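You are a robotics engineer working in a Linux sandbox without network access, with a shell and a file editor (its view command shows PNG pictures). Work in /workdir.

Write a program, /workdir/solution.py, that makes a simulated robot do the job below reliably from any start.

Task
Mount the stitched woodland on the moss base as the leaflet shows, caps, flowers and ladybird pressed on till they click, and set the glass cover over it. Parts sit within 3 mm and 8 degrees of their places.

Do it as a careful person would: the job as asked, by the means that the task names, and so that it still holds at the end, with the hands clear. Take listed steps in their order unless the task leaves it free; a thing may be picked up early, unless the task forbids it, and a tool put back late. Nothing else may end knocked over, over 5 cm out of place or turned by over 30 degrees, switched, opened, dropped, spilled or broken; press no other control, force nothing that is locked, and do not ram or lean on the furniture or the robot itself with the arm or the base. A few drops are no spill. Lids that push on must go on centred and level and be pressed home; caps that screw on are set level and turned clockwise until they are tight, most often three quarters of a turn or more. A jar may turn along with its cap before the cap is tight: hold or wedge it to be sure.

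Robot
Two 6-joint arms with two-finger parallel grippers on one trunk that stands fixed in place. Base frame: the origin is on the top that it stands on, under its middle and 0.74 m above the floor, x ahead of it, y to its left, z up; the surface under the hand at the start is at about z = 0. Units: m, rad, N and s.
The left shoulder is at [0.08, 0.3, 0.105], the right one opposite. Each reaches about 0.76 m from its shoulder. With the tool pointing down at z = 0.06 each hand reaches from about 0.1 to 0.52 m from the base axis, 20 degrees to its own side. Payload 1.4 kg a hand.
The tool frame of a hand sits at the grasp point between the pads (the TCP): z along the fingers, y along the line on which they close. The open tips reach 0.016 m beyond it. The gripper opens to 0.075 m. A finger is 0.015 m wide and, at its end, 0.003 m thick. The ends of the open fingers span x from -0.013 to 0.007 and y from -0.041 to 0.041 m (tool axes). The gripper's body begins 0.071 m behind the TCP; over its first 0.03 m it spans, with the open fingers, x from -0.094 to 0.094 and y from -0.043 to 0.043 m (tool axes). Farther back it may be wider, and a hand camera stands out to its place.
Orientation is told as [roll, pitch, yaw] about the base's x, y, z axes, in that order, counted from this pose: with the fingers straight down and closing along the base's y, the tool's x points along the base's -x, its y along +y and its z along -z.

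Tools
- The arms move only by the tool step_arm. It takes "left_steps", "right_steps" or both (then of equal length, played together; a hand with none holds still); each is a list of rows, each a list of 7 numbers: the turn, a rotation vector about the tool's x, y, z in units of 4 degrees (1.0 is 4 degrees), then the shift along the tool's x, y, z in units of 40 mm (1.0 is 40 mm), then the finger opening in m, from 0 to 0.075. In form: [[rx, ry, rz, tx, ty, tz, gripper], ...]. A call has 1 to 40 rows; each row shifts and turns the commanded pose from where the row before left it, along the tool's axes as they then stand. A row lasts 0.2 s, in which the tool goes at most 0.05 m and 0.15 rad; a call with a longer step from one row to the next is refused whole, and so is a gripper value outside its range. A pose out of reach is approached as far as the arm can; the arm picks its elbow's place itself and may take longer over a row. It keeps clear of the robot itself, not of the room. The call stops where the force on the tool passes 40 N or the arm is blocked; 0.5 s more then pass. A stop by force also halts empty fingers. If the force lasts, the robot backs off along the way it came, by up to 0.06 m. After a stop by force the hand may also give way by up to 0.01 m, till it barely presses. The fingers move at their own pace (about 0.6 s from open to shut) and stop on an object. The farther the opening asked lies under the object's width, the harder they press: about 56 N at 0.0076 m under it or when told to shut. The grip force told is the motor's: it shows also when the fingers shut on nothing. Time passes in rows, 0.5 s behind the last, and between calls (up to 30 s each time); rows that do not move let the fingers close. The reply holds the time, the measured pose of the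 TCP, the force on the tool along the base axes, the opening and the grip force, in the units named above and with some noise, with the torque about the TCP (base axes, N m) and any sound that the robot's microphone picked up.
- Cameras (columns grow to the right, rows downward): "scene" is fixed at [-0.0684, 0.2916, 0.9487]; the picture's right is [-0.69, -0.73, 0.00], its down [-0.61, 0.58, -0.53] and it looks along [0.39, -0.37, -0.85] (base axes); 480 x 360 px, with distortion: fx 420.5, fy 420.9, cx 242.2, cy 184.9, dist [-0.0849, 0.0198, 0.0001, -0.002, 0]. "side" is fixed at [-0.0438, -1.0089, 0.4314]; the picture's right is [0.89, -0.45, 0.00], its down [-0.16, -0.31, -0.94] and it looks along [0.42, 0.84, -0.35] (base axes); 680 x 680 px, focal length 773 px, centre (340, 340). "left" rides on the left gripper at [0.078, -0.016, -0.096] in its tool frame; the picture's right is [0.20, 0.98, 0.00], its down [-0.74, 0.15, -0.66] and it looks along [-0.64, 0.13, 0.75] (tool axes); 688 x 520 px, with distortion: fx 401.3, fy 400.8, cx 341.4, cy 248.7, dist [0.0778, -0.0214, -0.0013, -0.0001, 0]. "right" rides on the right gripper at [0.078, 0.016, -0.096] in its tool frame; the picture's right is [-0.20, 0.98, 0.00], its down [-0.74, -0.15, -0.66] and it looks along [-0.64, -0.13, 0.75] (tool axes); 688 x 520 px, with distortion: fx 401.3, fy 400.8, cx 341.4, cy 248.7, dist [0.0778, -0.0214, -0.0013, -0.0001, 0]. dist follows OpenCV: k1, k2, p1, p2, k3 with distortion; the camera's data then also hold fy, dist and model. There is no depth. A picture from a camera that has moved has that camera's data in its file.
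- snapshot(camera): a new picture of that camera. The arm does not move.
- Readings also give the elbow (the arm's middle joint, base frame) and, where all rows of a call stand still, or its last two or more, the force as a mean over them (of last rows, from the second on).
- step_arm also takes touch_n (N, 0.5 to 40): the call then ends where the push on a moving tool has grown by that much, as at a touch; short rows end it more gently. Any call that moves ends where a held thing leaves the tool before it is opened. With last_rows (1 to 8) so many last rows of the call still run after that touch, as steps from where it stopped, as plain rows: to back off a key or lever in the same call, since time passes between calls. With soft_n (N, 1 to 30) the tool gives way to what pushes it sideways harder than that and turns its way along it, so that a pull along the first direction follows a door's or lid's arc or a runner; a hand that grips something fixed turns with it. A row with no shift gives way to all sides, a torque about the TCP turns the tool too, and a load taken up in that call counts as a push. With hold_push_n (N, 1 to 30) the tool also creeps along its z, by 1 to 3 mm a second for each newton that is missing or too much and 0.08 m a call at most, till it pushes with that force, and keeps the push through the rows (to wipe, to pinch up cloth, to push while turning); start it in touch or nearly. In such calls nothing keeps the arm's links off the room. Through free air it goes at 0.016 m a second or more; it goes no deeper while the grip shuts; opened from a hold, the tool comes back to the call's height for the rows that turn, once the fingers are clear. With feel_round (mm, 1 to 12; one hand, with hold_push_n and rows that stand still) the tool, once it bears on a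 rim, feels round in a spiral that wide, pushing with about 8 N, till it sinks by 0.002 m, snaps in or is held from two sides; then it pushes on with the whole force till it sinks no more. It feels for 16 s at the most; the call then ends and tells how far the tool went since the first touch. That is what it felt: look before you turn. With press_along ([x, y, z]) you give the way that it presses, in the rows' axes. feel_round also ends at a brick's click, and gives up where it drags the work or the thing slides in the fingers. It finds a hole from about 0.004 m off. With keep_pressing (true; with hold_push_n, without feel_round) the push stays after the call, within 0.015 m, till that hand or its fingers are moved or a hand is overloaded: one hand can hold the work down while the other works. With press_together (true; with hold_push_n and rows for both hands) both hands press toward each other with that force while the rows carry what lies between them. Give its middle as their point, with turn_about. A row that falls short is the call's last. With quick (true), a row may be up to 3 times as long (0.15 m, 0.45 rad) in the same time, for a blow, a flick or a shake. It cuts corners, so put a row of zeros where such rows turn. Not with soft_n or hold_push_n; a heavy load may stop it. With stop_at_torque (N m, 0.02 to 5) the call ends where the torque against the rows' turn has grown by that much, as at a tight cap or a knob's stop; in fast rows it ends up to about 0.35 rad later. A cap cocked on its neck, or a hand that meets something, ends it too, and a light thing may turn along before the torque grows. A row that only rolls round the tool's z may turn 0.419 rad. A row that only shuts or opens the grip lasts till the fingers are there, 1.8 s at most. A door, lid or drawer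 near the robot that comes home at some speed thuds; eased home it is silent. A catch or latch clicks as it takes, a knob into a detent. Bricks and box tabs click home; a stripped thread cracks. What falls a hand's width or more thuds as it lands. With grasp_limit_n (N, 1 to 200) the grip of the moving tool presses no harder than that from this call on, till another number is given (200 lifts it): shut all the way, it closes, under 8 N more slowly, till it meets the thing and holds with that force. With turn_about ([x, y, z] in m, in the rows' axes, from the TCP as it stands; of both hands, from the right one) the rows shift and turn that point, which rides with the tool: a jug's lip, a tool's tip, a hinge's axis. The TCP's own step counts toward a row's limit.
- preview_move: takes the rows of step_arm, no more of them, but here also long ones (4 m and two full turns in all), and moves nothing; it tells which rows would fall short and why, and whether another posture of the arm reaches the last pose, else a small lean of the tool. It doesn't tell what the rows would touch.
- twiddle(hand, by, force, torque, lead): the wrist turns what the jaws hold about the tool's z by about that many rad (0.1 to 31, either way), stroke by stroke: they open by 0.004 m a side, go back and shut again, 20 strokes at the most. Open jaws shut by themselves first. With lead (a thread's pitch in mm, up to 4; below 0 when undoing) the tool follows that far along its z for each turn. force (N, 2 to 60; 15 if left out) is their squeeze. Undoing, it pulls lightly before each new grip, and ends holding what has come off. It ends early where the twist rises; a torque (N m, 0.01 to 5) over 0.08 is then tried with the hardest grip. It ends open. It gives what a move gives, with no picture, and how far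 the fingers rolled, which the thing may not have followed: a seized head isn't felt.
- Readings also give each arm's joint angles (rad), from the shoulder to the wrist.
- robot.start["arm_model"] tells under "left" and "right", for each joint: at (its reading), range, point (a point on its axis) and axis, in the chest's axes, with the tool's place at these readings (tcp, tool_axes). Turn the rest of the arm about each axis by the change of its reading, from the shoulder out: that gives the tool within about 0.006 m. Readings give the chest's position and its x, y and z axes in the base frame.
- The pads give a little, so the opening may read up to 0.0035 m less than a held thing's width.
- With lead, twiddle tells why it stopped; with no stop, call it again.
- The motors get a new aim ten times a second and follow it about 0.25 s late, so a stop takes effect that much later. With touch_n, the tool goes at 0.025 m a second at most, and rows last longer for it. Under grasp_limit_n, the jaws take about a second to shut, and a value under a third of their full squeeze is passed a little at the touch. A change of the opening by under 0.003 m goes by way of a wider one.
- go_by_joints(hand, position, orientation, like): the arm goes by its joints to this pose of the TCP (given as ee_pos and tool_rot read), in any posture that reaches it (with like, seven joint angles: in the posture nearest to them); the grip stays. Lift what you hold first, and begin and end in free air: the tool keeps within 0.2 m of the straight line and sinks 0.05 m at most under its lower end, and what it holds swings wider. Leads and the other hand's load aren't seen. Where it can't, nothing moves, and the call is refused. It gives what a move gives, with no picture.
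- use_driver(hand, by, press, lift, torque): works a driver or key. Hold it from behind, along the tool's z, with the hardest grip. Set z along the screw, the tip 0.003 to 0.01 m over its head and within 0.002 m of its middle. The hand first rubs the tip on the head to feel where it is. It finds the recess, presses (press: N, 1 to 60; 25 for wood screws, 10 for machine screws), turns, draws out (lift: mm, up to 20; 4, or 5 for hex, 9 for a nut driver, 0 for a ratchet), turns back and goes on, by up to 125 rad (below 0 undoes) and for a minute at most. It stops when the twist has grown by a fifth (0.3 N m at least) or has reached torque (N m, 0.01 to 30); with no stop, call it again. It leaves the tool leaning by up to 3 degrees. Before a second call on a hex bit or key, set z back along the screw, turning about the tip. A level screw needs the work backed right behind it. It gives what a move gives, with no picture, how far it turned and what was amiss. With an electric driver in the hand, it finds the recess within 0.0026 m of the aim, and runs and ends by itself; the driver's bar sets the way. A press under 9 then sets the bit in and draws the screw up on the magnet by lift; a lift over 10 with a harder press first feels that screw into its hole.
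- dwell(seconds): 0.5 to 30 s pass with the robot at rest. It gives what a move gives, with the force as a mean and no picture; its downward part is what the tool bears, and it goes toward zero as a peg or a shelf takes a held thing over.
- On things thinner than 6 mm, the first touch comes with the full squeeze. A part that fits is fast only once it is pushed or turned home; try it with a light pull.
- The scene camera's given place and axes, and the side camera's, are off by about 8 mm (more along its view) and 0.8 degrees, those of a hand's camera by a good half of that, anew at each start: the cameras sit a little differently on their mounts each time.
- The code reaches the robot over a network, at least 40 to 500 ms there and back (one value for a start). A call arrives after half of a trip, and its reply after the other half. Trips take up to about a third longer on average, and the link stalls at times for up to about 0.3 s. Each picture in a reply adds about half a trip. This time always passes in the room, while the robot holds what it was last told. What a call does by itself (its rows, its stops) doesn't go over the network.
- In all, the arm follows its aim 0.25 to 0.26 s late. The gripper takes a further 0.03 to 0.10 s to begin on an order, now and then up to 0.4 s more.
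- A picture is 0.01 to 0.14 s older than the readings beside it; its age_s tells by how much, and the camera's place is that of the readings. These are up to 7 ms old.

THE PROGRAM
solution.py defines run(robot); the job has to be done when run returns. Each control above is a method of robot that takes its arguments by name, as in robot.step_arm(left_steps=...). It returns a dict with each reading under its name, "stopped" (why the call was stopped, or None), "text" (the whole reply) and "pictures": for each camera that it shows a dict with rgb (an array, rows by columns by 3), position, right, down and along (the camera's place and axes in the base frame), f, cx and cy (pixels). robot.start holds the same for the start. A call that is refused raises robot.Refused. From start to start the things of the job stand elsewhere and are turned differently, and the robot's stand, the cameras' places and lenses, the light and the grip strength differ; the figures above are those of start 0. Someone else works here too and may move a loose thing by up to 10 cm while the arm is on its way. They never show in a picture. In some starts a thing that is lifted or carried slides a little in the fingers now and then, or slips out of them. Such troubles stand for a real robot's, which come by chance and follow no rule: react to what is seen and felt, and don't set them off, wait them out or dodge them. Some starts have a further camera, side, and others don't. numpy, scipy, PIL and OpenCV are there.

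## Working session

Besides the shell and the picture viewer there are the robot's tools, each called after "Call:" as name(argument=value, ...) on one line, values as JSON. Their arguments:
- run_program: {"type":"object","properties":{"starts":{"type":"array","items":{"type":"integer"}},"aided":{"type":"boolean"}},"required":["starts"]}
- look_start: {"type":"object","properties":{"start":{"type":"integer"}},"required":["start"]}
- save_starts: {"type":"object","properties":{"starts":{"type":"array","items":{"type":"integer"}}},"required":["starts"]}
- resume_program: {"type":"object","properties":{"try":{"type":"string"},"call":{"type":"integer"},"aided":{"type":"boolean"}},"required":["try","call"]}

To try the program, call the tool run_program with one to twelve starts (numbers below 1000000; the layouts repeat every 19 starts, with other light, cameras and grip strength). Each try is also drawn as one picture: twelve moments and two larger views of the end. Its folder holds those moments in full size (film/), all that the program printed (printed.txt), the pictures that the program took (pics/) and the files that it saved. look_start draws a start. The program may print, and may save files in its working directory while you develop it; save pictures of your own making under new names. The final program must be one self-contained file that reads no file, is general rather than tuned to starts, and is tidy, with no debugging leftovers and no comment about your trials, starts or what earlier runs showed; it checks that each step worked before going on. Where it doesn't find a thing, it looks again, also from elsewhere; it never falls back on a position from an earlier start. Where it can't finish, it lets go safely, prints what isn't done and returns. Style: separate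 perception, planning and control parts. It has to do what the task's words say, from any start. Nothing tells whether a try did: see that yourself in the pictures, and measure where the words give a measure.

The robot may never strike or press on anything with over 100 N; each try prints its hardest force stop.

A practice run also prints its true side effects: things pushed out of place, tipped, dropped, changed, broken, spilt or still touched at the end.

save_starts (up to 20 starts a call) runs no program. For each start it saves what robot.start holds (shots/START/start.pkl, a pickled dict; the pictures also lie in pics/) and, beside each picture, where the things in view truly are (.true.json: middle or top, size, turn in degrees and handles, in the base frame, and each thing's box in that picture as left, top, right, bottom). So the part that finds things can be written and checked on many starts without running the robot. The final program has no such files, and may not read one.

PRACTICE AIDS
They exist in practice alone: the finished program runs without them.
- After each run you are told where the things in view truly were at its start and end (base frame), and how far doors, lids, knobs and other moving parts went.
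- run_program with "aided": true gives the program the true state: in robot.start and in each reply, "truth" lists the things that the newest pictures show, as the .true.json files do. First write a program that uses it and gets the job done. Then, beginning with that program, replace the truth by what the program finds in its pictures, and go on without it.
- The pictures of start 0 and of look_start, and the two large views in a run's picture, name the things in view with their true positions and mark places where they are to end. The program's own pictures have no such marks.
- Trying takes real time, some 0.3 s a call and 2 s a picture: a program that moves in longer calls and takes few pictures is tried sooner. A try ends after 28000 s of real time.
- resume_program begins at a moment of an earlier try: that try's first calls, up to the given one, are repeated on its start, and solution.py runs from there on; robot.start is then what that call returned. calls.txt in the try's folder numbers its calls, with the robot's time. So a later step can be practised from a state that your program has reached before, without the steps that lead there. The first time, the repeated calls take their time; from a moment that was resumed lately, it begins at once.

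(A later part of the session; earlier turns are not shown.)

View /workdir/v/a.png

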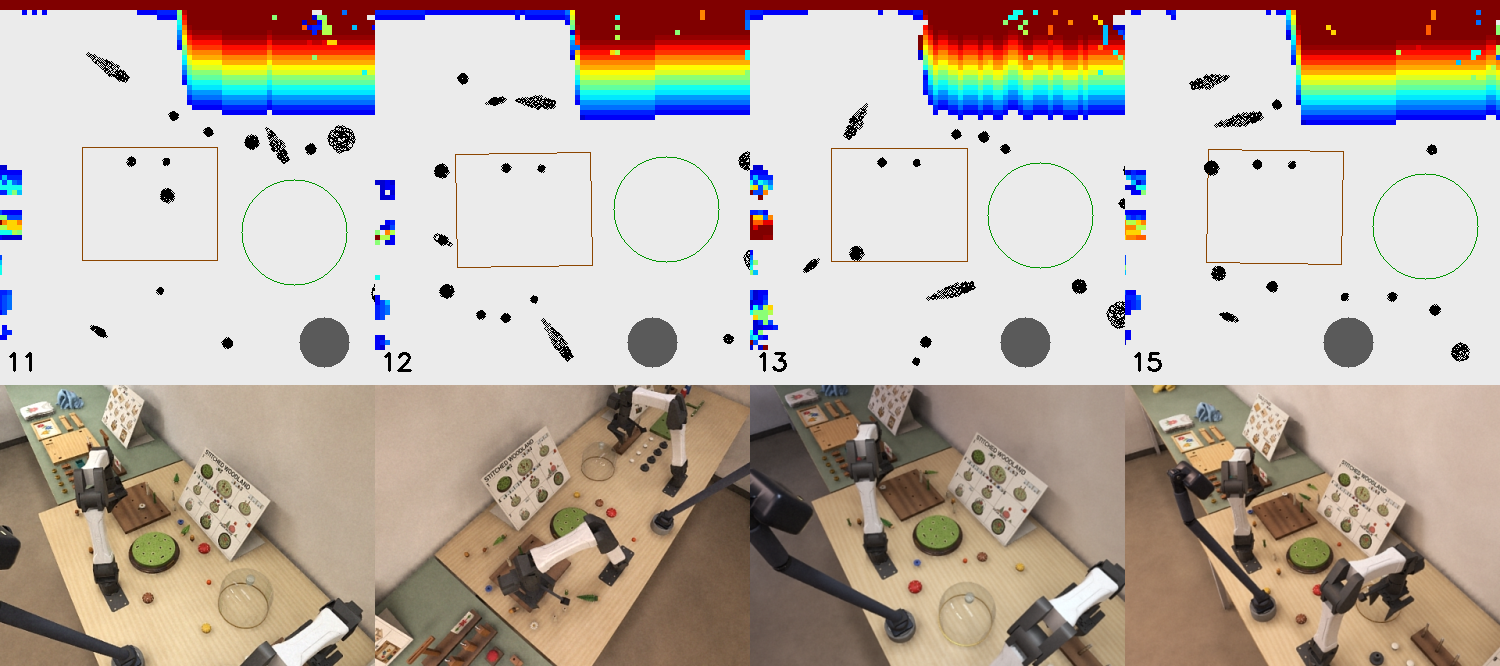

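```bash
cd /workdir && cat nn/chain3.log | tail -5; ps aux | grep -v grep | grep python | head; wc -l src/*.py | tail -20; cat src/35_scene.py
```

```text
58 of 60
59 of 60
agent     9025  0.0  0.0   7696  3256 ?        SN   10:19   0:00 timeout 1500 python3 nn/lab3.py nn/real5.u8 17 0
    21 src/00_head.py
   121 src/10_geometry.py
   177 src/20_arm_model.py
   258 src/30_kit.py
   169 src/35_scene.py
    78 src/38_segmenter.py
   118 src/40_views.py
   213 src/45_calibration.py
   264 src/50_parts.py
   170 src/52_surroundings.py
   200 src/60_paths.py
   301 src/62_grips.py
   255 src/70_arm.py
   189 src/75_watching.py
   270 src/80_skills.py
   151 src/90_job.py
  1448 src/99_weights.py
  4403 total
# =============================================================================================
# Models: the scene as it is believed to be
# =============================================================================================

# The raster on which things that are not of the kit are mapped.
CLUTTER_CORNER, CLUTTER_PITCH, CLUTTER_CELLS = np.array([-0.2, -1.1, 0.0]), 0.01, (115, 220, 45)


@dataclass(eq=False)
class Hand:
    """The state of one arm."""
    name: str
    kinematics: Kinematics
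    q: np.ndarray = None
    opening: float = FULL_OPENING
    load: Part = None
    hold: np.ndarray = None          # the load's pose in the tool's frame
    grip: object = None              # the Grip in which it took the load
    certainty: float = 0.0           # how well the pictures agreed with the hold
    balance: np.ndarray = None       # the colour gains of its camera

    @property
    def side(self):
        return SIDES[self.name]

    @property
    def tool(self):
        return self.kinematics.tool(self.q)

    @property
    def bears_weight(self):
        return self.load is not None and self.load.shape.weight > 0

    def balls(self, q):
        """The bulk of hand, load and arm at the joint angles q (may be a batch)."""
        *links, tool = self.kinematics.frames(q)
        balls = [placed(tool, hand_balls(self.side, self.opening))]
        if self.load is not None:
            balls.append(placed(tool @ self.hold, self.load.shape.balls))
        return np.concatenate(balls + list(map(placed, links, LINK_BALLS)), -2)


def prism_distance(outside, above):
    """Distance to an upright solid, from how far points are outside its outline and over it."""
    return np.where((outside > 0) & (above > 0), np.hypot(outside, above),
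                    np.maximum(outside, above))


class Scene:
    def __init__(self):
        self.hands = {name: Hand(name, Kinematics(side)) for name, side in SIDES.items()}
        self.parts = make_kit()
        self.base = None
        self.holder = None
        self.clutter = None
        self.sought = list(self.parts)

    def other(self, hand):
        return self.hands["left" if hand.name == "right" else "right"]

    def part(self, name):
        return next(part for part in self.parts if part.name == name)

    def bearer(self, part):
        """The part onto which this one is pressed, if any."""
        return self.part(part.seat) if isinstance(part.seat, str) else None

    def seat(self, part):
        """The pose in which the part is to end."""
        bearer = self.bearer(part)
        if bearer:
            return bearer.pose @ shift(Z * bearer.shape.pieces[-1][1][:, 2].min())
        if part.seat is None:
            return self.base @ shift(Z * (PLINTH_HEIGHT - BASE_HEIGHT))
        return self.base @ shift(SOCKETS[part.seat] - Z * PEG_LENGTH)

    def has_seat(self, part):
        """Whether what the part goes on is ready for it."""
        return self.bearer(part) is None or self.bearer(part).mounted

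    def is_seated(self, part):
        if part.pose is None or not self.has_seat(part):
            return False
        if part.shape.snaps_on:
            return part.clicked and norm((part.pose - self.seat(part))[:3, 3]) < 7 * MM
        seat = part.shape.nearest_alike(self.seat(part), part.pose)
        return (norm(apply(part.pose - seat, part.shape.middle)) < 3 * MM
                and norm(turn_vector(inverse(seat) @ part.pose)) < 8 * DEG)

    def is_engaged(self, part):
        """Whether the part is at least some way in its socket, on its stud or over the woodland."""
        if not self.has_seat(part):
            return False
        pose = inverse(self.seat(part)) @ part.pose
        if part.shape.kind == "cover":
            return norm(pose[:2, 3]) < 0.04 and pose[2, 3] < 0.12
        return (norm(pose[:2, 3]) < 4.5 * MM and pose[2, 2] > 0.94
                and -0.016 < pose[2, 3] < 0.75 * part.shape.entry)

    def move_base(self, pose):
        """Moves the base with all that is mounted on it."""
        for part in self.parts:
            if part.mounted:
                part.pose = pose @ inverse(self.base) @ part.pose
        self.base = pose

    def exposed(self, shape, pose):
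        """What shows of a shape at the pose: its peg may be sunk in the base or the holder."""
        return shape.without_peg if self.ground_distance(apply(pose, 5 * MM * Z)) < 0 else shape

    def loads(self):
        return [hand.load for hand in self.hands.values()]

    def resting(self):
        """The parts whose place is known and that no hand holds."""
        return [part for part in self.parts if part.pose is not None and part not in self.loads()]

    def is_taken(self, shape, pose):
        """Whether a shape at the pose would lie deep in a part whose place is known."""
        balls = placed(pose, shape.balls)
        return any(ball_gaps(balls, placed(part.pose, part.shape.balls)).min()
                   < (-0.03 if "cover" in (shape.kind, part.shape.kind) else -8 * MM)
                   for part in self.resting())

    def set_clutter(self, heights):
        levels = np.arange(CLUTTER_CELLS[2]) * CLUTTER_PITCH
        free = levels >= heights[..., None]
        self.clutter = ((distance_transform_edt(free) - 1) * CLUTTER_PITCH).astype(np.float32)

    def outside_holder(self, points):
        local = abs(apply(inverse(self.holder), points)[..., :2]) - HOLDER_SIZE / 2
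        return prism_distance(local[..., 0], local[..., 1])

    def table_room(self, points):
        """How far points on the table are from the base and the holder."""
        room = norm(points[..., :2] - self.base[:2, 3], axis=-1) - BASE_RADIUS
        return room if self.holder is None else np.minimum(room, self.outside_holder(points))

    def ground_distance(self, points):
        """How far points are from the table, the base and the holder."""
        gap = z = points[..., 2]
        if self.base is not None:
            radius = norm(points[..., :2] - self.base[:2, 3], axis=-1)
            gap = np.minimum(gap, prism_distance(radius - MOSS_RADIUS, z - BASE_HEIGHT))
            gap = np.minimum(gap, prism_distance(radius - BASE_RADIUS, z - PLINTH_HEIGHT))
        if self.holder is not None:
            gap = np.minimum(gap, prism_distance(self.outside_holder(points), z - HOLDER_HEIGHT))
        return gap

    def fixed_distance(self, points):
        """How far points are from the robot's stand, the clutter and where sought parts may be."""
        x, y, z = np.moveaxis(points, -1, 0)
        feet = prism_distance(np.hypot(x - 0.06, abs(y) - 0.3) - 0.05, z - 0.10)
        mast = np.hypot(x + 0.32 * np.maximum(z - 0.06, 0), y) - np.where(z < 0.08, 0.045, 0.035)
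        plates = prism_distance(prism_distance(abs(x - 0.06) - 0.042, abs(abs(y) - 0.3) - 0.106),
                                z - 0.026)
        gap = np.minimum(feet, np.minimum(plates, mast) - 0.01)
        unseen = [part.shape.height for part in self.sought if part.pose is None]
        if unseen:
            off_feet = np.hypot(x - 0.06, abs(y) - 0.3)
            gap = np.minimum(gap, z - np.minimum(max(unseen) + 0.01, off_feet + 0.03))
        return np.minimum(gap, self.clutter_distance(points))

    def clutter_distance(self, points):
        cells = np.rint((points - CLUTTER_CORNER) / CLUTTER_PITCH).astype(int)
        index = np.ravel_multi_index(np.moveaxis(cells, -1, 0), CLUTTER_CELLS, mode="clip")
        return self.clutter.ravel()[index]
```

```bash
cd /workdir && cat src/60_paths.py src/62_grips.py
```

```text
# =============================================================================================
# Planning: free space, paths and points of view
# =============================================================================================

JOINT_MARGIN = 0.05
TRAVEL_GAP = 0.02
JOINT_LEVERS = np.array([0.45, 0.45, 0.35, 0.26, 0.2, 0.14])


class Trouble(Exception):
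    """A step could not be planned, or did not turn out as planned."""


class NoWay(Trouble):
    """There is no free path."""


class Lost(Trouble):
    """A part is not where it was believed to be."""

    def __init__(self, message, part):
        super().__init__(message)
        self.part = part


class Slipped(Trouble):
    """A part does not lie in the hand as it was believed to."""


class BaseMoved(Trouble):
    """The base is not where it was believed to be."""


class Space:
    """The room that one hand, in the given state, has among everything else."""

    def __init__(self, scene, hand, ignore=(), other=None, berth=0.0):
        self.scene, self.hand = scene, hand
        other = other or scene.other(hand)
        balls, links = other.balls(other.q) + [0, 0, 0, berth], sum(map(len, LINK_BALLS))
        self.groups = [balls[:-links], balls[-links:] + [0, 0, 0, 0.025]]
        self.groups += [placed(part.pose, part.shape.balls) for part in scene.resting()
                        if part not in ignore]
        self.bounds = []
        for group in self.groups:
            middle = (group[:, :3].min(0) + group[:, :3].max(0)) / 2
            self.bounds.append((middle, np.max(norm(group[:, :3] - middle, axis=1) + group[:, 3])))

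    @classmethod
    def at_best(cls, scene, hand, ignore=()):
        """The room that the hand has once the other one has gone aside."""
        other = scene.other(hand)
        return cls(scene, hand, ignore, replace(other, q=mirrored(other.side, ASIDE), load=None))

    def gaps(self, balls, ground_slack=0.0):
        """For each ball, its gap to the nearest obstacle; exact up to a few centimetres."""
        flat = balls.reshape(-1, 4)
        gaps = np.minimum(self.scene.ground_distance(flat[:, :3] + Z * ground_slack),
                          self.scene.fixed_distance(flat[:, :3])) - flat[:, 3]
        centres, reach = flat[:, :3].copy(), flat[:, 3] + 1.5 * TRAVEL_GAP
        squares = np.sum(centres ** 2, 1)
        for group, (middle, radius) in zip(self.groups, self.bounds):
            near = np.flatnonzero(squares - centres @ (2 * middle) + middle @ middle
                                  < (radius + reach) ** 2)
            for some in np.array_split(near, 1 + len(near) // 4000):
                gaps[some] = np.minimum(gaps[some], ball_gaps(flat[some], group))
        return gaps.reshape(balls.shape[:-1])

    def margins(self, postures):
        """For each row of joint angles, the arm's least gap to anything and its least height.

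        For a heavy load, to lean counts as to come close to something.
        """
        result = np.full((len(postures), 2), -1.0)
        valid = np.flatnonzero(joint_room(postures) > 0)
        for some in np.array_split(valid, 1 + len(valid) // 300):
            if len(some):
                balls = self.hand.balls(postures[some])
                gaps = np.minimum(self.gaps(balls).min(-1), self_gap(self.hand.side, postures[some]))
                if self.hand.bears_weight:
                    hanging = self.hand.kinematics.tool(postures[some]) @ self.hand.hold
                    gaps = np.minimum(gaps, 0.045 - 0.1 * angle_between(hanging[:, :3, 2], Z))
                result[some] = np.c_[gaps, (balls[..., 2] - balls[..., 3]).min(-1)]
        return result

    def clearance(self, postures):
        return self.margins(postures)[:, 0]

    def postures(self, tools):
        """Joint angles for the tool poses, NaN where they come too near the joints' ends."""
        q = self.hand.kinematics.motors(tools)
        return np.where((joint_room(q) > JOINT_MARGIN)[..., None], q, np.nan)

    def levelled(self, postures):
        """The postures, changed so that the load hangs upright."""
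        return self.postures(np.array([
            about(tool[:3, 3], turn_onto((tool @ self.hand.hold)[:3, 2], Z)) @ tool
            for tool in self.hand.kinematics.tool(postures)]))


def plan_path(space, goal, rng):
    """Corners of a path in joint space from where the hand is to the goal (a lazy roadmap).

    Away from its ends, the path keeps a gap to everything and runs above all loose parts.
    """
    ends = np.array([space.hand.q, goal])
    ends[0] = np.clip(ends[0], JOINT_LOW + 0.002, JOINT_HIGH - 0.002)
    end_margins = space.margins(ends) - 2 * MM

    def passable(a, b, strictness):
        way = np.linspace(a, b, 3 + int(abs(b - a) @ JOINT_LEVERS / 0.02))
        from_ends = norm((way[:, None] - ends) * JOINT_LEVERS, axis=-1)[..., None]
        needed = np.minimum(np.array([TRAVEL_GAP, 0.11]) * (0.4 + 0.6 * strictness),
                            (end_margins + from_ends * [0.2, 0.25] * strictness).min(1))
        return all(np.all(space.margins(way[k::3]) >= needed[k::3]) for k in (1, 2, 0))

    if passable(*ends, 1.0):
        return [goal]
    for count, spread, strictness in ((40, 0.3, 1.0), (100, 0.5, 0.5), (200, 0.6, 0.1)):
        tools = space.hand.kinematics.tool(ends)
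        backed = [shift(Z * up) @ tools @ shift(-Z * back)
                  for up, back in ((0.04, 0), (0.1, 0), (0, 0.03), (0, 0.06), (0, 0.1))]
        raised = [ends - [0, lift, bend, 0, 0, 0]
                  for lift, bend in ((0.15, 0), (0.35, 0), (0, 0.4), (0.3, 0.4))]
        between = ends[0] + (ends[1] - ends[0]) * np.clip(rng.uniform(-0.3, 1.3, (count, 1)), 0, 1)
        scattered = between + rng.normal([0, -0.7, -0.5, 0, 0, 0], 1, (count, 6)) * spread
        if space.hand.bears_weight:
            scattered = space.levelled(np.vstack([between, scattered]))
        nodes = np.vstack([space.postures(np.concatenate(backed)), *raised, scattered])
        nodes = nodes[joint_room(nodes) > JOINT_MARGIN]
        free = space.clearance(nodes) > min(TRAVEL_GAP, end_margins[:, 0].min() + 5 * MM)
        nodes = np.vstack([ends, nodes[free]])
        lengths = norm((nodes[:, None] - nodes) * JOINT_LEVERS, axis=-1) + 0.05
        checked = set()
        for _ in range(2 * count):
            before = dijkstra(lengths, indices=0, return_predecessors=True)[1]
            if before[1] < 0:
                break
            route = [1]
            while route[0] != 0:
                route.insert(0, before[route[0]])
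            for edge in zip(route, route[1:]):
                if edge not in checked and not passable(*nodes[list(edge)], strictness):
                    lengths[edge] = lengths[edge[::-1]] = np.inf
                    break
                checked.add(edge)
            else:
                return list(nodes[route[1:]])
    raise NoWay(f"no free way for the {space.hand.name} hand")


def hidden_share(eyes, targets, balls):
    """For each eye, the share of the target points that the balls hide from it."""
    hidden = np.zeros((len(targets), len(eyes)), bool)
    for row, target in zip(hidden, targets):
        lines, offsets = eyes - target, balls[:, :3] - target
        along = np.clip(unit(lines) @ offsets.T, 0, norm(lines, axis=1)[:, None])
        squares = np.sum(offsets ** 2, 1) - 2 * along * (unit(lines) @ offsets.T) + along ** 2
        row[:] = np.any(squares < (balls[:, 3] + 1.5 * MM) ** 2, 1)
    return hidden.mean(0)


def next_place(scene, views, hints, tried, near):
    """Where to look next for a part: at a hint, or else where the table has been seen least."""
    def tries(points):
        return np.exp(-(cdist(points, np.reshape(tried, (-1, 3))) / 0.06) ** 2).sum(1)

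    if hints and tries(np.array(hints)).min() < 1.5:
        return hints[tries(np.array(hints)).argmin()]
    cells = table_cells()[::2, ::2].reshape(-1, 3)
    cells = cells[is_within_reach(cells) & (scene.clutter_distance(cells + 0.05 * Z) > 0)]
    seen = sum(view.material_at(view.project(cells)) != ROBOT for view in views) + 2 * tries(cells)
    near, spread = (scene.base[:3, 3], 0.4) if near is None else (near, 0.12)
    return cells[np.argmin(seen + norm(cells - near, axis=1) / spread)]


def plan_looks(space, targets, liking, rng, distances, ignore=(), count=8000):
    """Postures from which the camera sees the target points, best first.

    liking rates the vectors from the targets to the camera; higher is better.  The parts to
    ignore are those that are looked at.
    """
    hand, middle = space.hand, np.mean(targets, 0)
    around = (turn_z(rng.uniform(-np.pi, np.pi, count))
              @ turn_y(np.pi / 2 + np.arcsin(rng.uniform(0.05, 1, count)))
              @ shift(-Z * rng.uniform(*distances, (count, 1)))
              @ turn_z(rng.uniform(-np.pi, np.pi, count)))
    # The camera aims past the targets, which then show above the finger tips.
    cameras = shift(middle) @ around @ turn_x(-rng.uniform(0.15, 0.35, count))
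    postures = space.postures(cameras @ inverse(hand.kinematics.mount))
    valid = ~np.isnan(postures[:, 0])
    eyes, postures = cameras[valid, :3, 3], postures[valid]
    score = liking(eyes - middle) - 0.3 * norm((postures - hand.q) * JOINT_LEVERS, axis=1)
    other = space.scene.other(hand)
    screens = Space(space.scene, hand, ignore, replace(other, load=None)).groups
    score -= 3 * hidden_share(eyes, targets, np.vstack(screens))
    for some in np.array_split(np.argsort(-score), 1 + len(score) // 40):
        yield from postures[some][space.clearance(postures[some]) > TRAVEL_GAP]


# =============================================================================================
# Planning: grips, and how a part gets from where it lies to its seat
# =============================================================================================

GRIP_PITCHES = DEG * np.r_[-160, -140, -125, -110:111:10, 125, 140, 160, 180]
HANDOVER_COST, SET_DOWN_COST = 4.0, 3.0


@dataclass(eq=False)
class Grip:
    """A way of holding a shape."""
    pose: np.ndarray                 # the tool's pose in the shape's frame
    width: float
    retreat: np.ndarray              # the tool's step back to where the fingers are clear
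    cost: float = 0.0                # how poorly it holds
    mounting_cost: float = 0.0       # how poorly it serves to put the part in its seat


@dataclass(eq=False)
class Reach:
    """How a hand takes or leaves a part in some grip at some place."""
    cost: float = np.inf
    tool: np.ndarray = None
    opening: float = FULL_OPENING
    shortfall: float = 0.0           # how much less deeply than the grip says the fingers go


def grip_places(shape):
    """Where the pads may close on a shape: x, z, turn about z, width (mm, degrees), two costs."""
    top = shape.height / MM
    return {
        "acorn": [(0, 21.5, 0, 19.4, 0, 0), (0, 2, 0, 8, 0.3, np.inf)],
        "stalk": [(0, z, 0, 13.3, 0.01 * abs(z - 45), 0) for z in np.arange(top - 14, 30, -16)]
                 + [(0, 15, 0, 17, 0.5, 1), (0, 2, 0, 8, 0.5, np.inf)],
        "stem": [(0, z, 0, 9.8, 0, 0) for z in {28, top - 25}]
                + [(0, top - 14, 0, 13.2, 0.5, 0), (0, 2, 0, 8, 0.5, np.inf)],
        "fern": [(0, z, 0, 5.6, 0.004 * z, 0.01 * z) for z in (38, 50, top - 18)]
                + [(0, z, 90, 20, 0, 0) for z in (14.5, 17.5)]
                + [(0, 18, 0, 12, 0, 0), (0, 2, 0, 5, 0.3, np.inf), (0, 2, 90, 14, 0.8, np.inf),
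                   (0, 37, 90, 29, 2, np.inf)],
        "snail": [(-2.5, 27, a, 13.4, 0, 0) for a in (0, 180)]
                 + [(0, 1.5, a, 14 if a % 180 else 5, 0.3, np.inf) for a in (0, 90, 180, 270)]
                 + [(-2.2, 28, a, 19, 1.0, 1.0) for a in (90, 270)],
        "cap": [(0, 7, 0, 2 * shape.corners[:, 0].max() / MM, 0, 0)],
        "flower": [(0, 11, 0, 28.6, 0, 0), (0, 2, 0, 22, 1.5, 1.0)],
        "ladybird": [(0, 7, 0, 18, 0, 0)],
        "cover": [(0, 168, 0, 27, 0, 0)],
    }[shape.kind]


def sight_cost(tool, best_slant):
    """How poorly the camera of a tool, posed in a shape's frame, sees the shape's foot."""
    camera = tool @ CAMERA_MOUNT[1]
    slant = np.arctan2(np.cross(tool[:3, 1], -Z) @ camera[:3, 3], camera[2, 3])
    _, down, along = inverse(camera)[:3, 3]
    return min(((slant - best_slant) / (22 * DEG)) ** 2, 5) + 20 * (down < -0.5 * along)


@lru_cache(maxsize=None)
def grips_of(shape):
    """The grips in which the pads close on the intended place and nothing else is in the way."""
    grips = []
    slant = DEG * (28 if shape.height > 0.04 else 18)
    depth = MM * (9 if shape.has_peg else 11 if shape.snaps_on else 5)
    for (x, z, spin, width, *costs), pitch in itertools.product(grip_places(shape), GRIP_PITCHES):
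        pose = (shift(MM * np.array([x, 0, z])) @ turn_z(spin * DEG) @ turn_y(pitch) @ TOOL_DOWN
                @ shift(-Z * depth))
        across, side, along = apply(inverse(pose), shape.skin).T
        between = (along < 0.0175) & (across < 0.0088) & (across > along - 0.0225)
        body = hand_balls(0, width * MM + 2 * MM)
        if np.all(abs(side[between]) < (width / 2 + 1) * MM) \
                and shape.gaps(placed(pose, body[body[:, 2] < -0.03])).min() > 0:
            extent = along[abs(across) < 0.013].min() - MM
            grips.append(Grip(pose, width * MM, shift(-Z * min(0.026 - extent, 0.06)), costs[0],
                              costs[1] + (shape.kind != "cover") * sight_cost(pose, slant)))
    return grips


def mishap_costs(part, tools):
    """How closely the tool poses repeat those at which the part gave trouble."""
    return sum(2 * np.exp(-(norm(tools[:, :3, 3] - tool[:3, 3], axis=1) / 0.1) ** 2
                          - (norm(tools[:, :3, :3] - tool[:3, :3], axis=(1, 2)) / 0.5) ** 2)
               for pair in part.mishaps for tool in pair)


def plan_reaches(scene, hand, part, pose, grips, ignore=()):
    """For each grip, the best way of taking or leaving the part at the pose."""
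    shape, space = part.shape, Space.at_best(scene, hand, [part, *ignore])
    spins = shape.spins(loose=pose is part.pose)
    askew = 0 if shape.is_round else 4 * abs(spins[:, 1, 0])
    foot = scene.ground_distance(apply(pose, shape.corners)).min()
    foot = foot if abs(foot) < 8 * MM else 0
    leeway = 3 * MM * (hand.load is part)            # a hold is never quite the planned one
    most_back = (5.6 if shape.has_peg else 3.6) * MM + leeway

    # Finger tips that would meet the ground take the part less deeply.
    tools = pose @ spins @ np.array([grip.pose for grip in grips])[:, None]
    backs = np.zeros(tools.shape[:2])
    for grip, some, back in zip(grips, tools, backs):
        heights = scene.ground_distance(apply(some, finger_corners(grip.width + 8 * MM)))
        back[:] = np.maximum(foot - heights.min(1), 0) / np.maximum(-some[:, 2, 2], 0.1)
    tools = tools @ shift(-Z * backs[..., None])
    retreats = np.array([grip.retreat[:3, 3] for grip in grips])[:, None]
    stages = [tools @ shift(share * retreats) for share in (0, 0.5, 1)]
    postures = space.postures(np.stack(stages + [shift(shape.lift) @ tools], 2))
    costs = (np.arccos(-tools[..., 2, 2].clip(-1, 1)) ** 2 * 0.8 + askew
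             + 2 * (backs / most_back) ** 2
             + 0.08 / np.maximum(joint_room(postures).min(-1), 1e-6))
    reaches = [Reach() for _ in grips]
    for k, grip in enumerate(grips):
        valid = np.flatnonzero((costs[k] < 9) & (backs[k] < most_back) & (tools[k, :, 2, 2] < 0.1))
        if len(valid):
            q = postures[k, valid]
            balls = replace(hand, load=None, opening=grip.width + 7 * MM).balls(q)
            doubt = 0.04 * (norm(balls[..., :3] - balls[..., :1, :3], axis=-1) - grip.width).clip(0)
            gaps = (space.gaps(balls, 4 * MM - foot) - doubt).min(-1)
            gap = np.minimum(gaps, self_gap(hand.side, q)).min(1) + leeway
            total = (costs[k, valid] + grip.cost + 4 * MM / np.maximum(gap, 1e-6)
                     + mishap_costs(part, tools[k, valid]))
            j = total.argmin()
            if gap[j] > MM:
                reaches[k] = Reach(total[j], tools[k, valid[j]],
                                   grip.width + 6 * MM + min(gap[j], 0.012), backs[k, valid[j]])
    return reaches


def costs_of(reaches):
    return np.array([reach.cost for reach in reaches])


def pairing_costs(shape, side, grip):
    """For one hand's grip, how awkward each grip and spin of the other hand is at the same time."""
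    grips, spins = grips_of(shape), shape.spins()
    first = placed(grip.pose, hand_balls(side, grip.width + 6 * MM))
    costs = np.full((len(grips), len(spins)), np.inf)
    for k, second in enumerate(grips):
        tools = spins @ second.pose
        apart = tools[:, :3, 2] @ grip.pose[:3, 2] < 0.2
        if shape.is_round:
            apart[1::2] = False
        if apart.any():
            balls = np.vstack([hand_balls(-side, second.width)[:2 * len(FINGER_BALLS)],
                               hand_balls(-side, second.width + 0.016)])
            doubt = 0.2 * np.maximum(-balls[:, 2] - 0.01, 0)
            gap = np.maximum((ball_gaps(placed(tools[apart], balls), first) - doubt).min(1), 1e-6)
            costs[k, apart] = np.where(gap > 3 * MM, second.cost + 0.01 / gap, np.inf)
    return costs


def plan_meeting(scene, giver, offset, rng):
    """A posture of the giver, in mid-air, at which the other tool can be at the offset from its own."""
    taker = replace(scene.other(giver), opening=FULL_OPENING)
    count = 6000
    tools = (shift(rng.uniform([0.2, -0.15, 0.14], [0.5, 0.15, 0.38], (count, 3)))
             @ turn_z(rng.uniform(-np.pi, np.pi, count)) @ turn_y(np.arccos(rng.uniform(-1, 1, count)))
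             @ turn_z(rng.uniform(-np.pi, np.pi, count)))[:, None]
    spaces = Space.at_best(scene, giver), Space.at_best(scene, taker)
    stages = shift([0 * Z, -0.045 * Z])
    giving, taking = spaces[0].postures(tools @ stages), spaces[1].postures(tools @ offset @ stages)
    room = np.minimum(joint_room(giving), joint_room(taking)).min(1)
    for k in np.argsort(-room)[:60]:
        if room[k] > 0.1 and spaces[0].clearance(giving[k]).min() > TRAVEL_GAP \
                and spaces[1].clearance(taking[k]).min() > TRAVEL_GAP:
            return giving[k, 0]
    return None


def free_spots(scene, part, rest, hands, rng, shun=None):
    """Resting poses on the table, clear of other things and handy for the hands, best first."""
    count = 800
    spots = (shift(rng.uniform([0.12, -0.7, 0], [0.55, 0.7, 0], (count, 3)))
             @ turn_z(rng.uniform(-np.pi, np.pi, count)) @ rest)
    places = apply(spots, part.shape.middle)
    room = np.minimum(
        Space.at_best(scene, hands[0], [part]).gaps(placed(spots, part.shape.balls), 1.0).min(1),
        scene.table_room(apply(spots, part.shape.corners[::3])).min(1))
    cost = np.max([abs(norm((places - swivel_point(hand.side))[:, :2], axis=1) - 0.3)
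                   for hand in hands], 0) - 5 * np.minimum(room, 0.035)
    if shun is not None:
        cost -= 3 * np.minimum(norm(places - shun, axis=1), 0.12 + part.shape.height)
    order = np.argsort(cost)
    return spots[order[room[order] > 0.012]]


def plan_release(scene, hand, rng):
    """Where a hand that cannot bring its load to rest leaves it with the shortest way to fall."""
    count, shape, space = 2000, hand.load.shape, Space.at_best(scene, hand)
    opening = hand.opening + 0.012
    tools = (shift(rng.uniform([0.15, -0.6, 0], [0.5, 0.6, 0], (count, 3)))
             @ turn_z(rng.uniform(-np.pi, np.pi, count)) @ turn_y(rng.uniform(0, 1.2, count))
             @ turn_z(rng.uniform(-np.pi, np.pi, count)) @ TOOL_DOWN)
    corners = np.vstack([apply(hand.hold, shape.corners), finger_corners(opening)])
    tools = shift(-Z * apply(tools, corners)[..., 2:].min(1)) @ tools
    middles = apply(tools @ hand.hold, shape.middle)
    postures = space.postures(np.stack([tools, tools @ hand.grip.retreat,
                                        shift(shape.lift) @ tools], 1))
    for k in np.argsort(middles[:, 2] - np.minimum(scene.table_room(middles), shape.height)):
        if not np.isnan(postures[k]).any() \
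                and space.gaps(hand.balls(postures[k]), 0.03).min() > TRAVEL_GAP:
            return Reach(0.0, tools[k], opening)
    raise NoWay(f"no place to put the {hand.load.name} down")


@dataclass
class Route:
    """The first stage of a part's way: who takes it how, and what is done with it then."""
    cost: float = np.inf
    hand: Hand = None
    grip: Grip = None
    pick: Reach = None
    spot: np.ndarray = None          # where it is set down, if so
    takers: list = None              # the grips in which the other hand may take it over, if so


class RoutePlanner:
    """Finds the cheapest way to bring a part from where it is, held or not, to its seat."""

    def __init__(self, scene, part, rng, ignore=()):
        self.scene, self.part, self.rng, self.ignore = scene, part, rng, ignore
        self.grips, self.best = grips_of(part.shape), Route()
        self.mounting = lru_cache(self.mounting)

    def costs(self, hand, pose, grips):
        return costs_of(plan_reaches(self.scene, hand, self.part, pose, grips, self.ignore))

    def mounting(self, hand, grip=None):
        grips = [grip] if grip else self.grips
        return (self.costs(hand, self.scene.seat(self.part), grips)
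                + [grip.mounting_cost for grip in grips])

    def offer(self, route, cost, **details):
        if route.cost + cost < self.best.cost:
            self.best = replace(route, cost=route.cost + cost, **details)

    def beginnings(self):
        """The ways in which a hand has, or can get, hold of the part, cheapest first."""
        part, routes = self.part, []
        for hand in self.scene.hands.values():
            if hand.load is part:
                return [Route(0.0, hand, replace(hand.grip, pose=inverse(hand.hold), cost=0.0))]
        for hand in self.scene.hands.values():
            picks = plan_reaches(self.scene, hand, part, part.pose, self.grips, self.ignore)
            routes += [Route(pick.cost + self.rng.uniform(0, 0.5 * part.failures), hand, grip, pick)
                       for grip, pick in zip(self.grips, picks) if pick.cost < np.inf]
        return sorted(routes, key=lambda route: route.cost)

    def plan(self):
        routes = self.beginnings()
        for route in routes:
            self.offer(route, self.mounting(route.hand)[self.grips.index(route.grip)] if route.pick
                       else self.mounting(route.hand, route.grip)[0])
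        distinct = {(route.hand, route.grip.width, apply(route.grip.pose, PADS)[2].round(3),
                     round(route.grip.pose[2, 0])): route for route in routes[::-1]}
        for route in sorted(distinct.values(), key=lambda route: route.cost)[:8]:
            self.try_set_down(route)
            self.try_handover(route)
        return self.best

    def try_set_down(self, route):
        """Offers to stand the part on the table, to be taken anew by either hand."""
        shape = self.part.shape
        detour = SET_DOWN_COST + 60 * shape.height * shape.has_peg
        if shape.has_peg and shape.height > 0.05:
            return
        for hand in self.scene.hands.values():
            if route.cost + detour < self.best.cost - 1 > self.mounting(hand).min() + detour:
                for spot in free_spots(self.scene, self.part, np.eye(4), [route.hand, hand],
                                       self.rng)[:3 if shape.is_round else 8]:
                    down = self.costs(route.hand, spot, [route.grip])[0]
                    if down < np.inf:
                        onward = self.costs(hand, spot, self.grips) + self.mounting(hand)
                        self.offer(route, detour + down / 2 + onward.min(), spot=spot)

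    def try_handover(self, route):
        """Offers to pass the part to the other hand, which mounts it or passes it back."""
        shape, hand, other = self.part.shape, route.hand, self.scene.other(route.hand)
        if shape.kind == "cover" or route.cost + HANDOVER_COST + 1 > self.best.cost:
            return
        taking = pairing_costs(shape, hand.side, route.grip)
        onward = self.mounting(other).copy()
        if (taking.min(1) + onward).min() > HANDOVER_COST + 2:
            for k in np.argsort(taking.min(1))[:14]:
                back = pairing_costs(shape, other.side, self.grips[k]).min(1) + self.mounting(hand)
                onward[k] = min(onward[k], HANDOVER_COST + back.min())
        totals = HANDOVER_COST + taking + onward[:, None]
        order = [np.unravel_index(k, totals.shape) for k in np.argsort(totals, None)[:12]]
        self.offer(route, totals.min(), takers=[
            replace(self.grips[k], pose=shape.spins()[spin] @ self.grips[k].pose)
            for k, spin in order if totals[k, spin] < np.inf])

    def plan_aside(self, shun):
        """The cheapest way to put the part, resting as it does, down well away from a point."""
        part = self.part
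        rest = min(part.shape.rests, key=lambda rest: abs(rest[2, 2] - part.pose[2, 2])
                   + 0.1 * abs(rest[2, 1] - part.pose[2, 1]))
        for route in self.beginnings()[:4]:
            for spot in free_spots(self.scene, part, rest, [route.hand], self.rng, shun)[:4]:
                self.offer(route, self.costs(route.hand, spot, [route.grip])[0], spot=spot)
        return self.best
```

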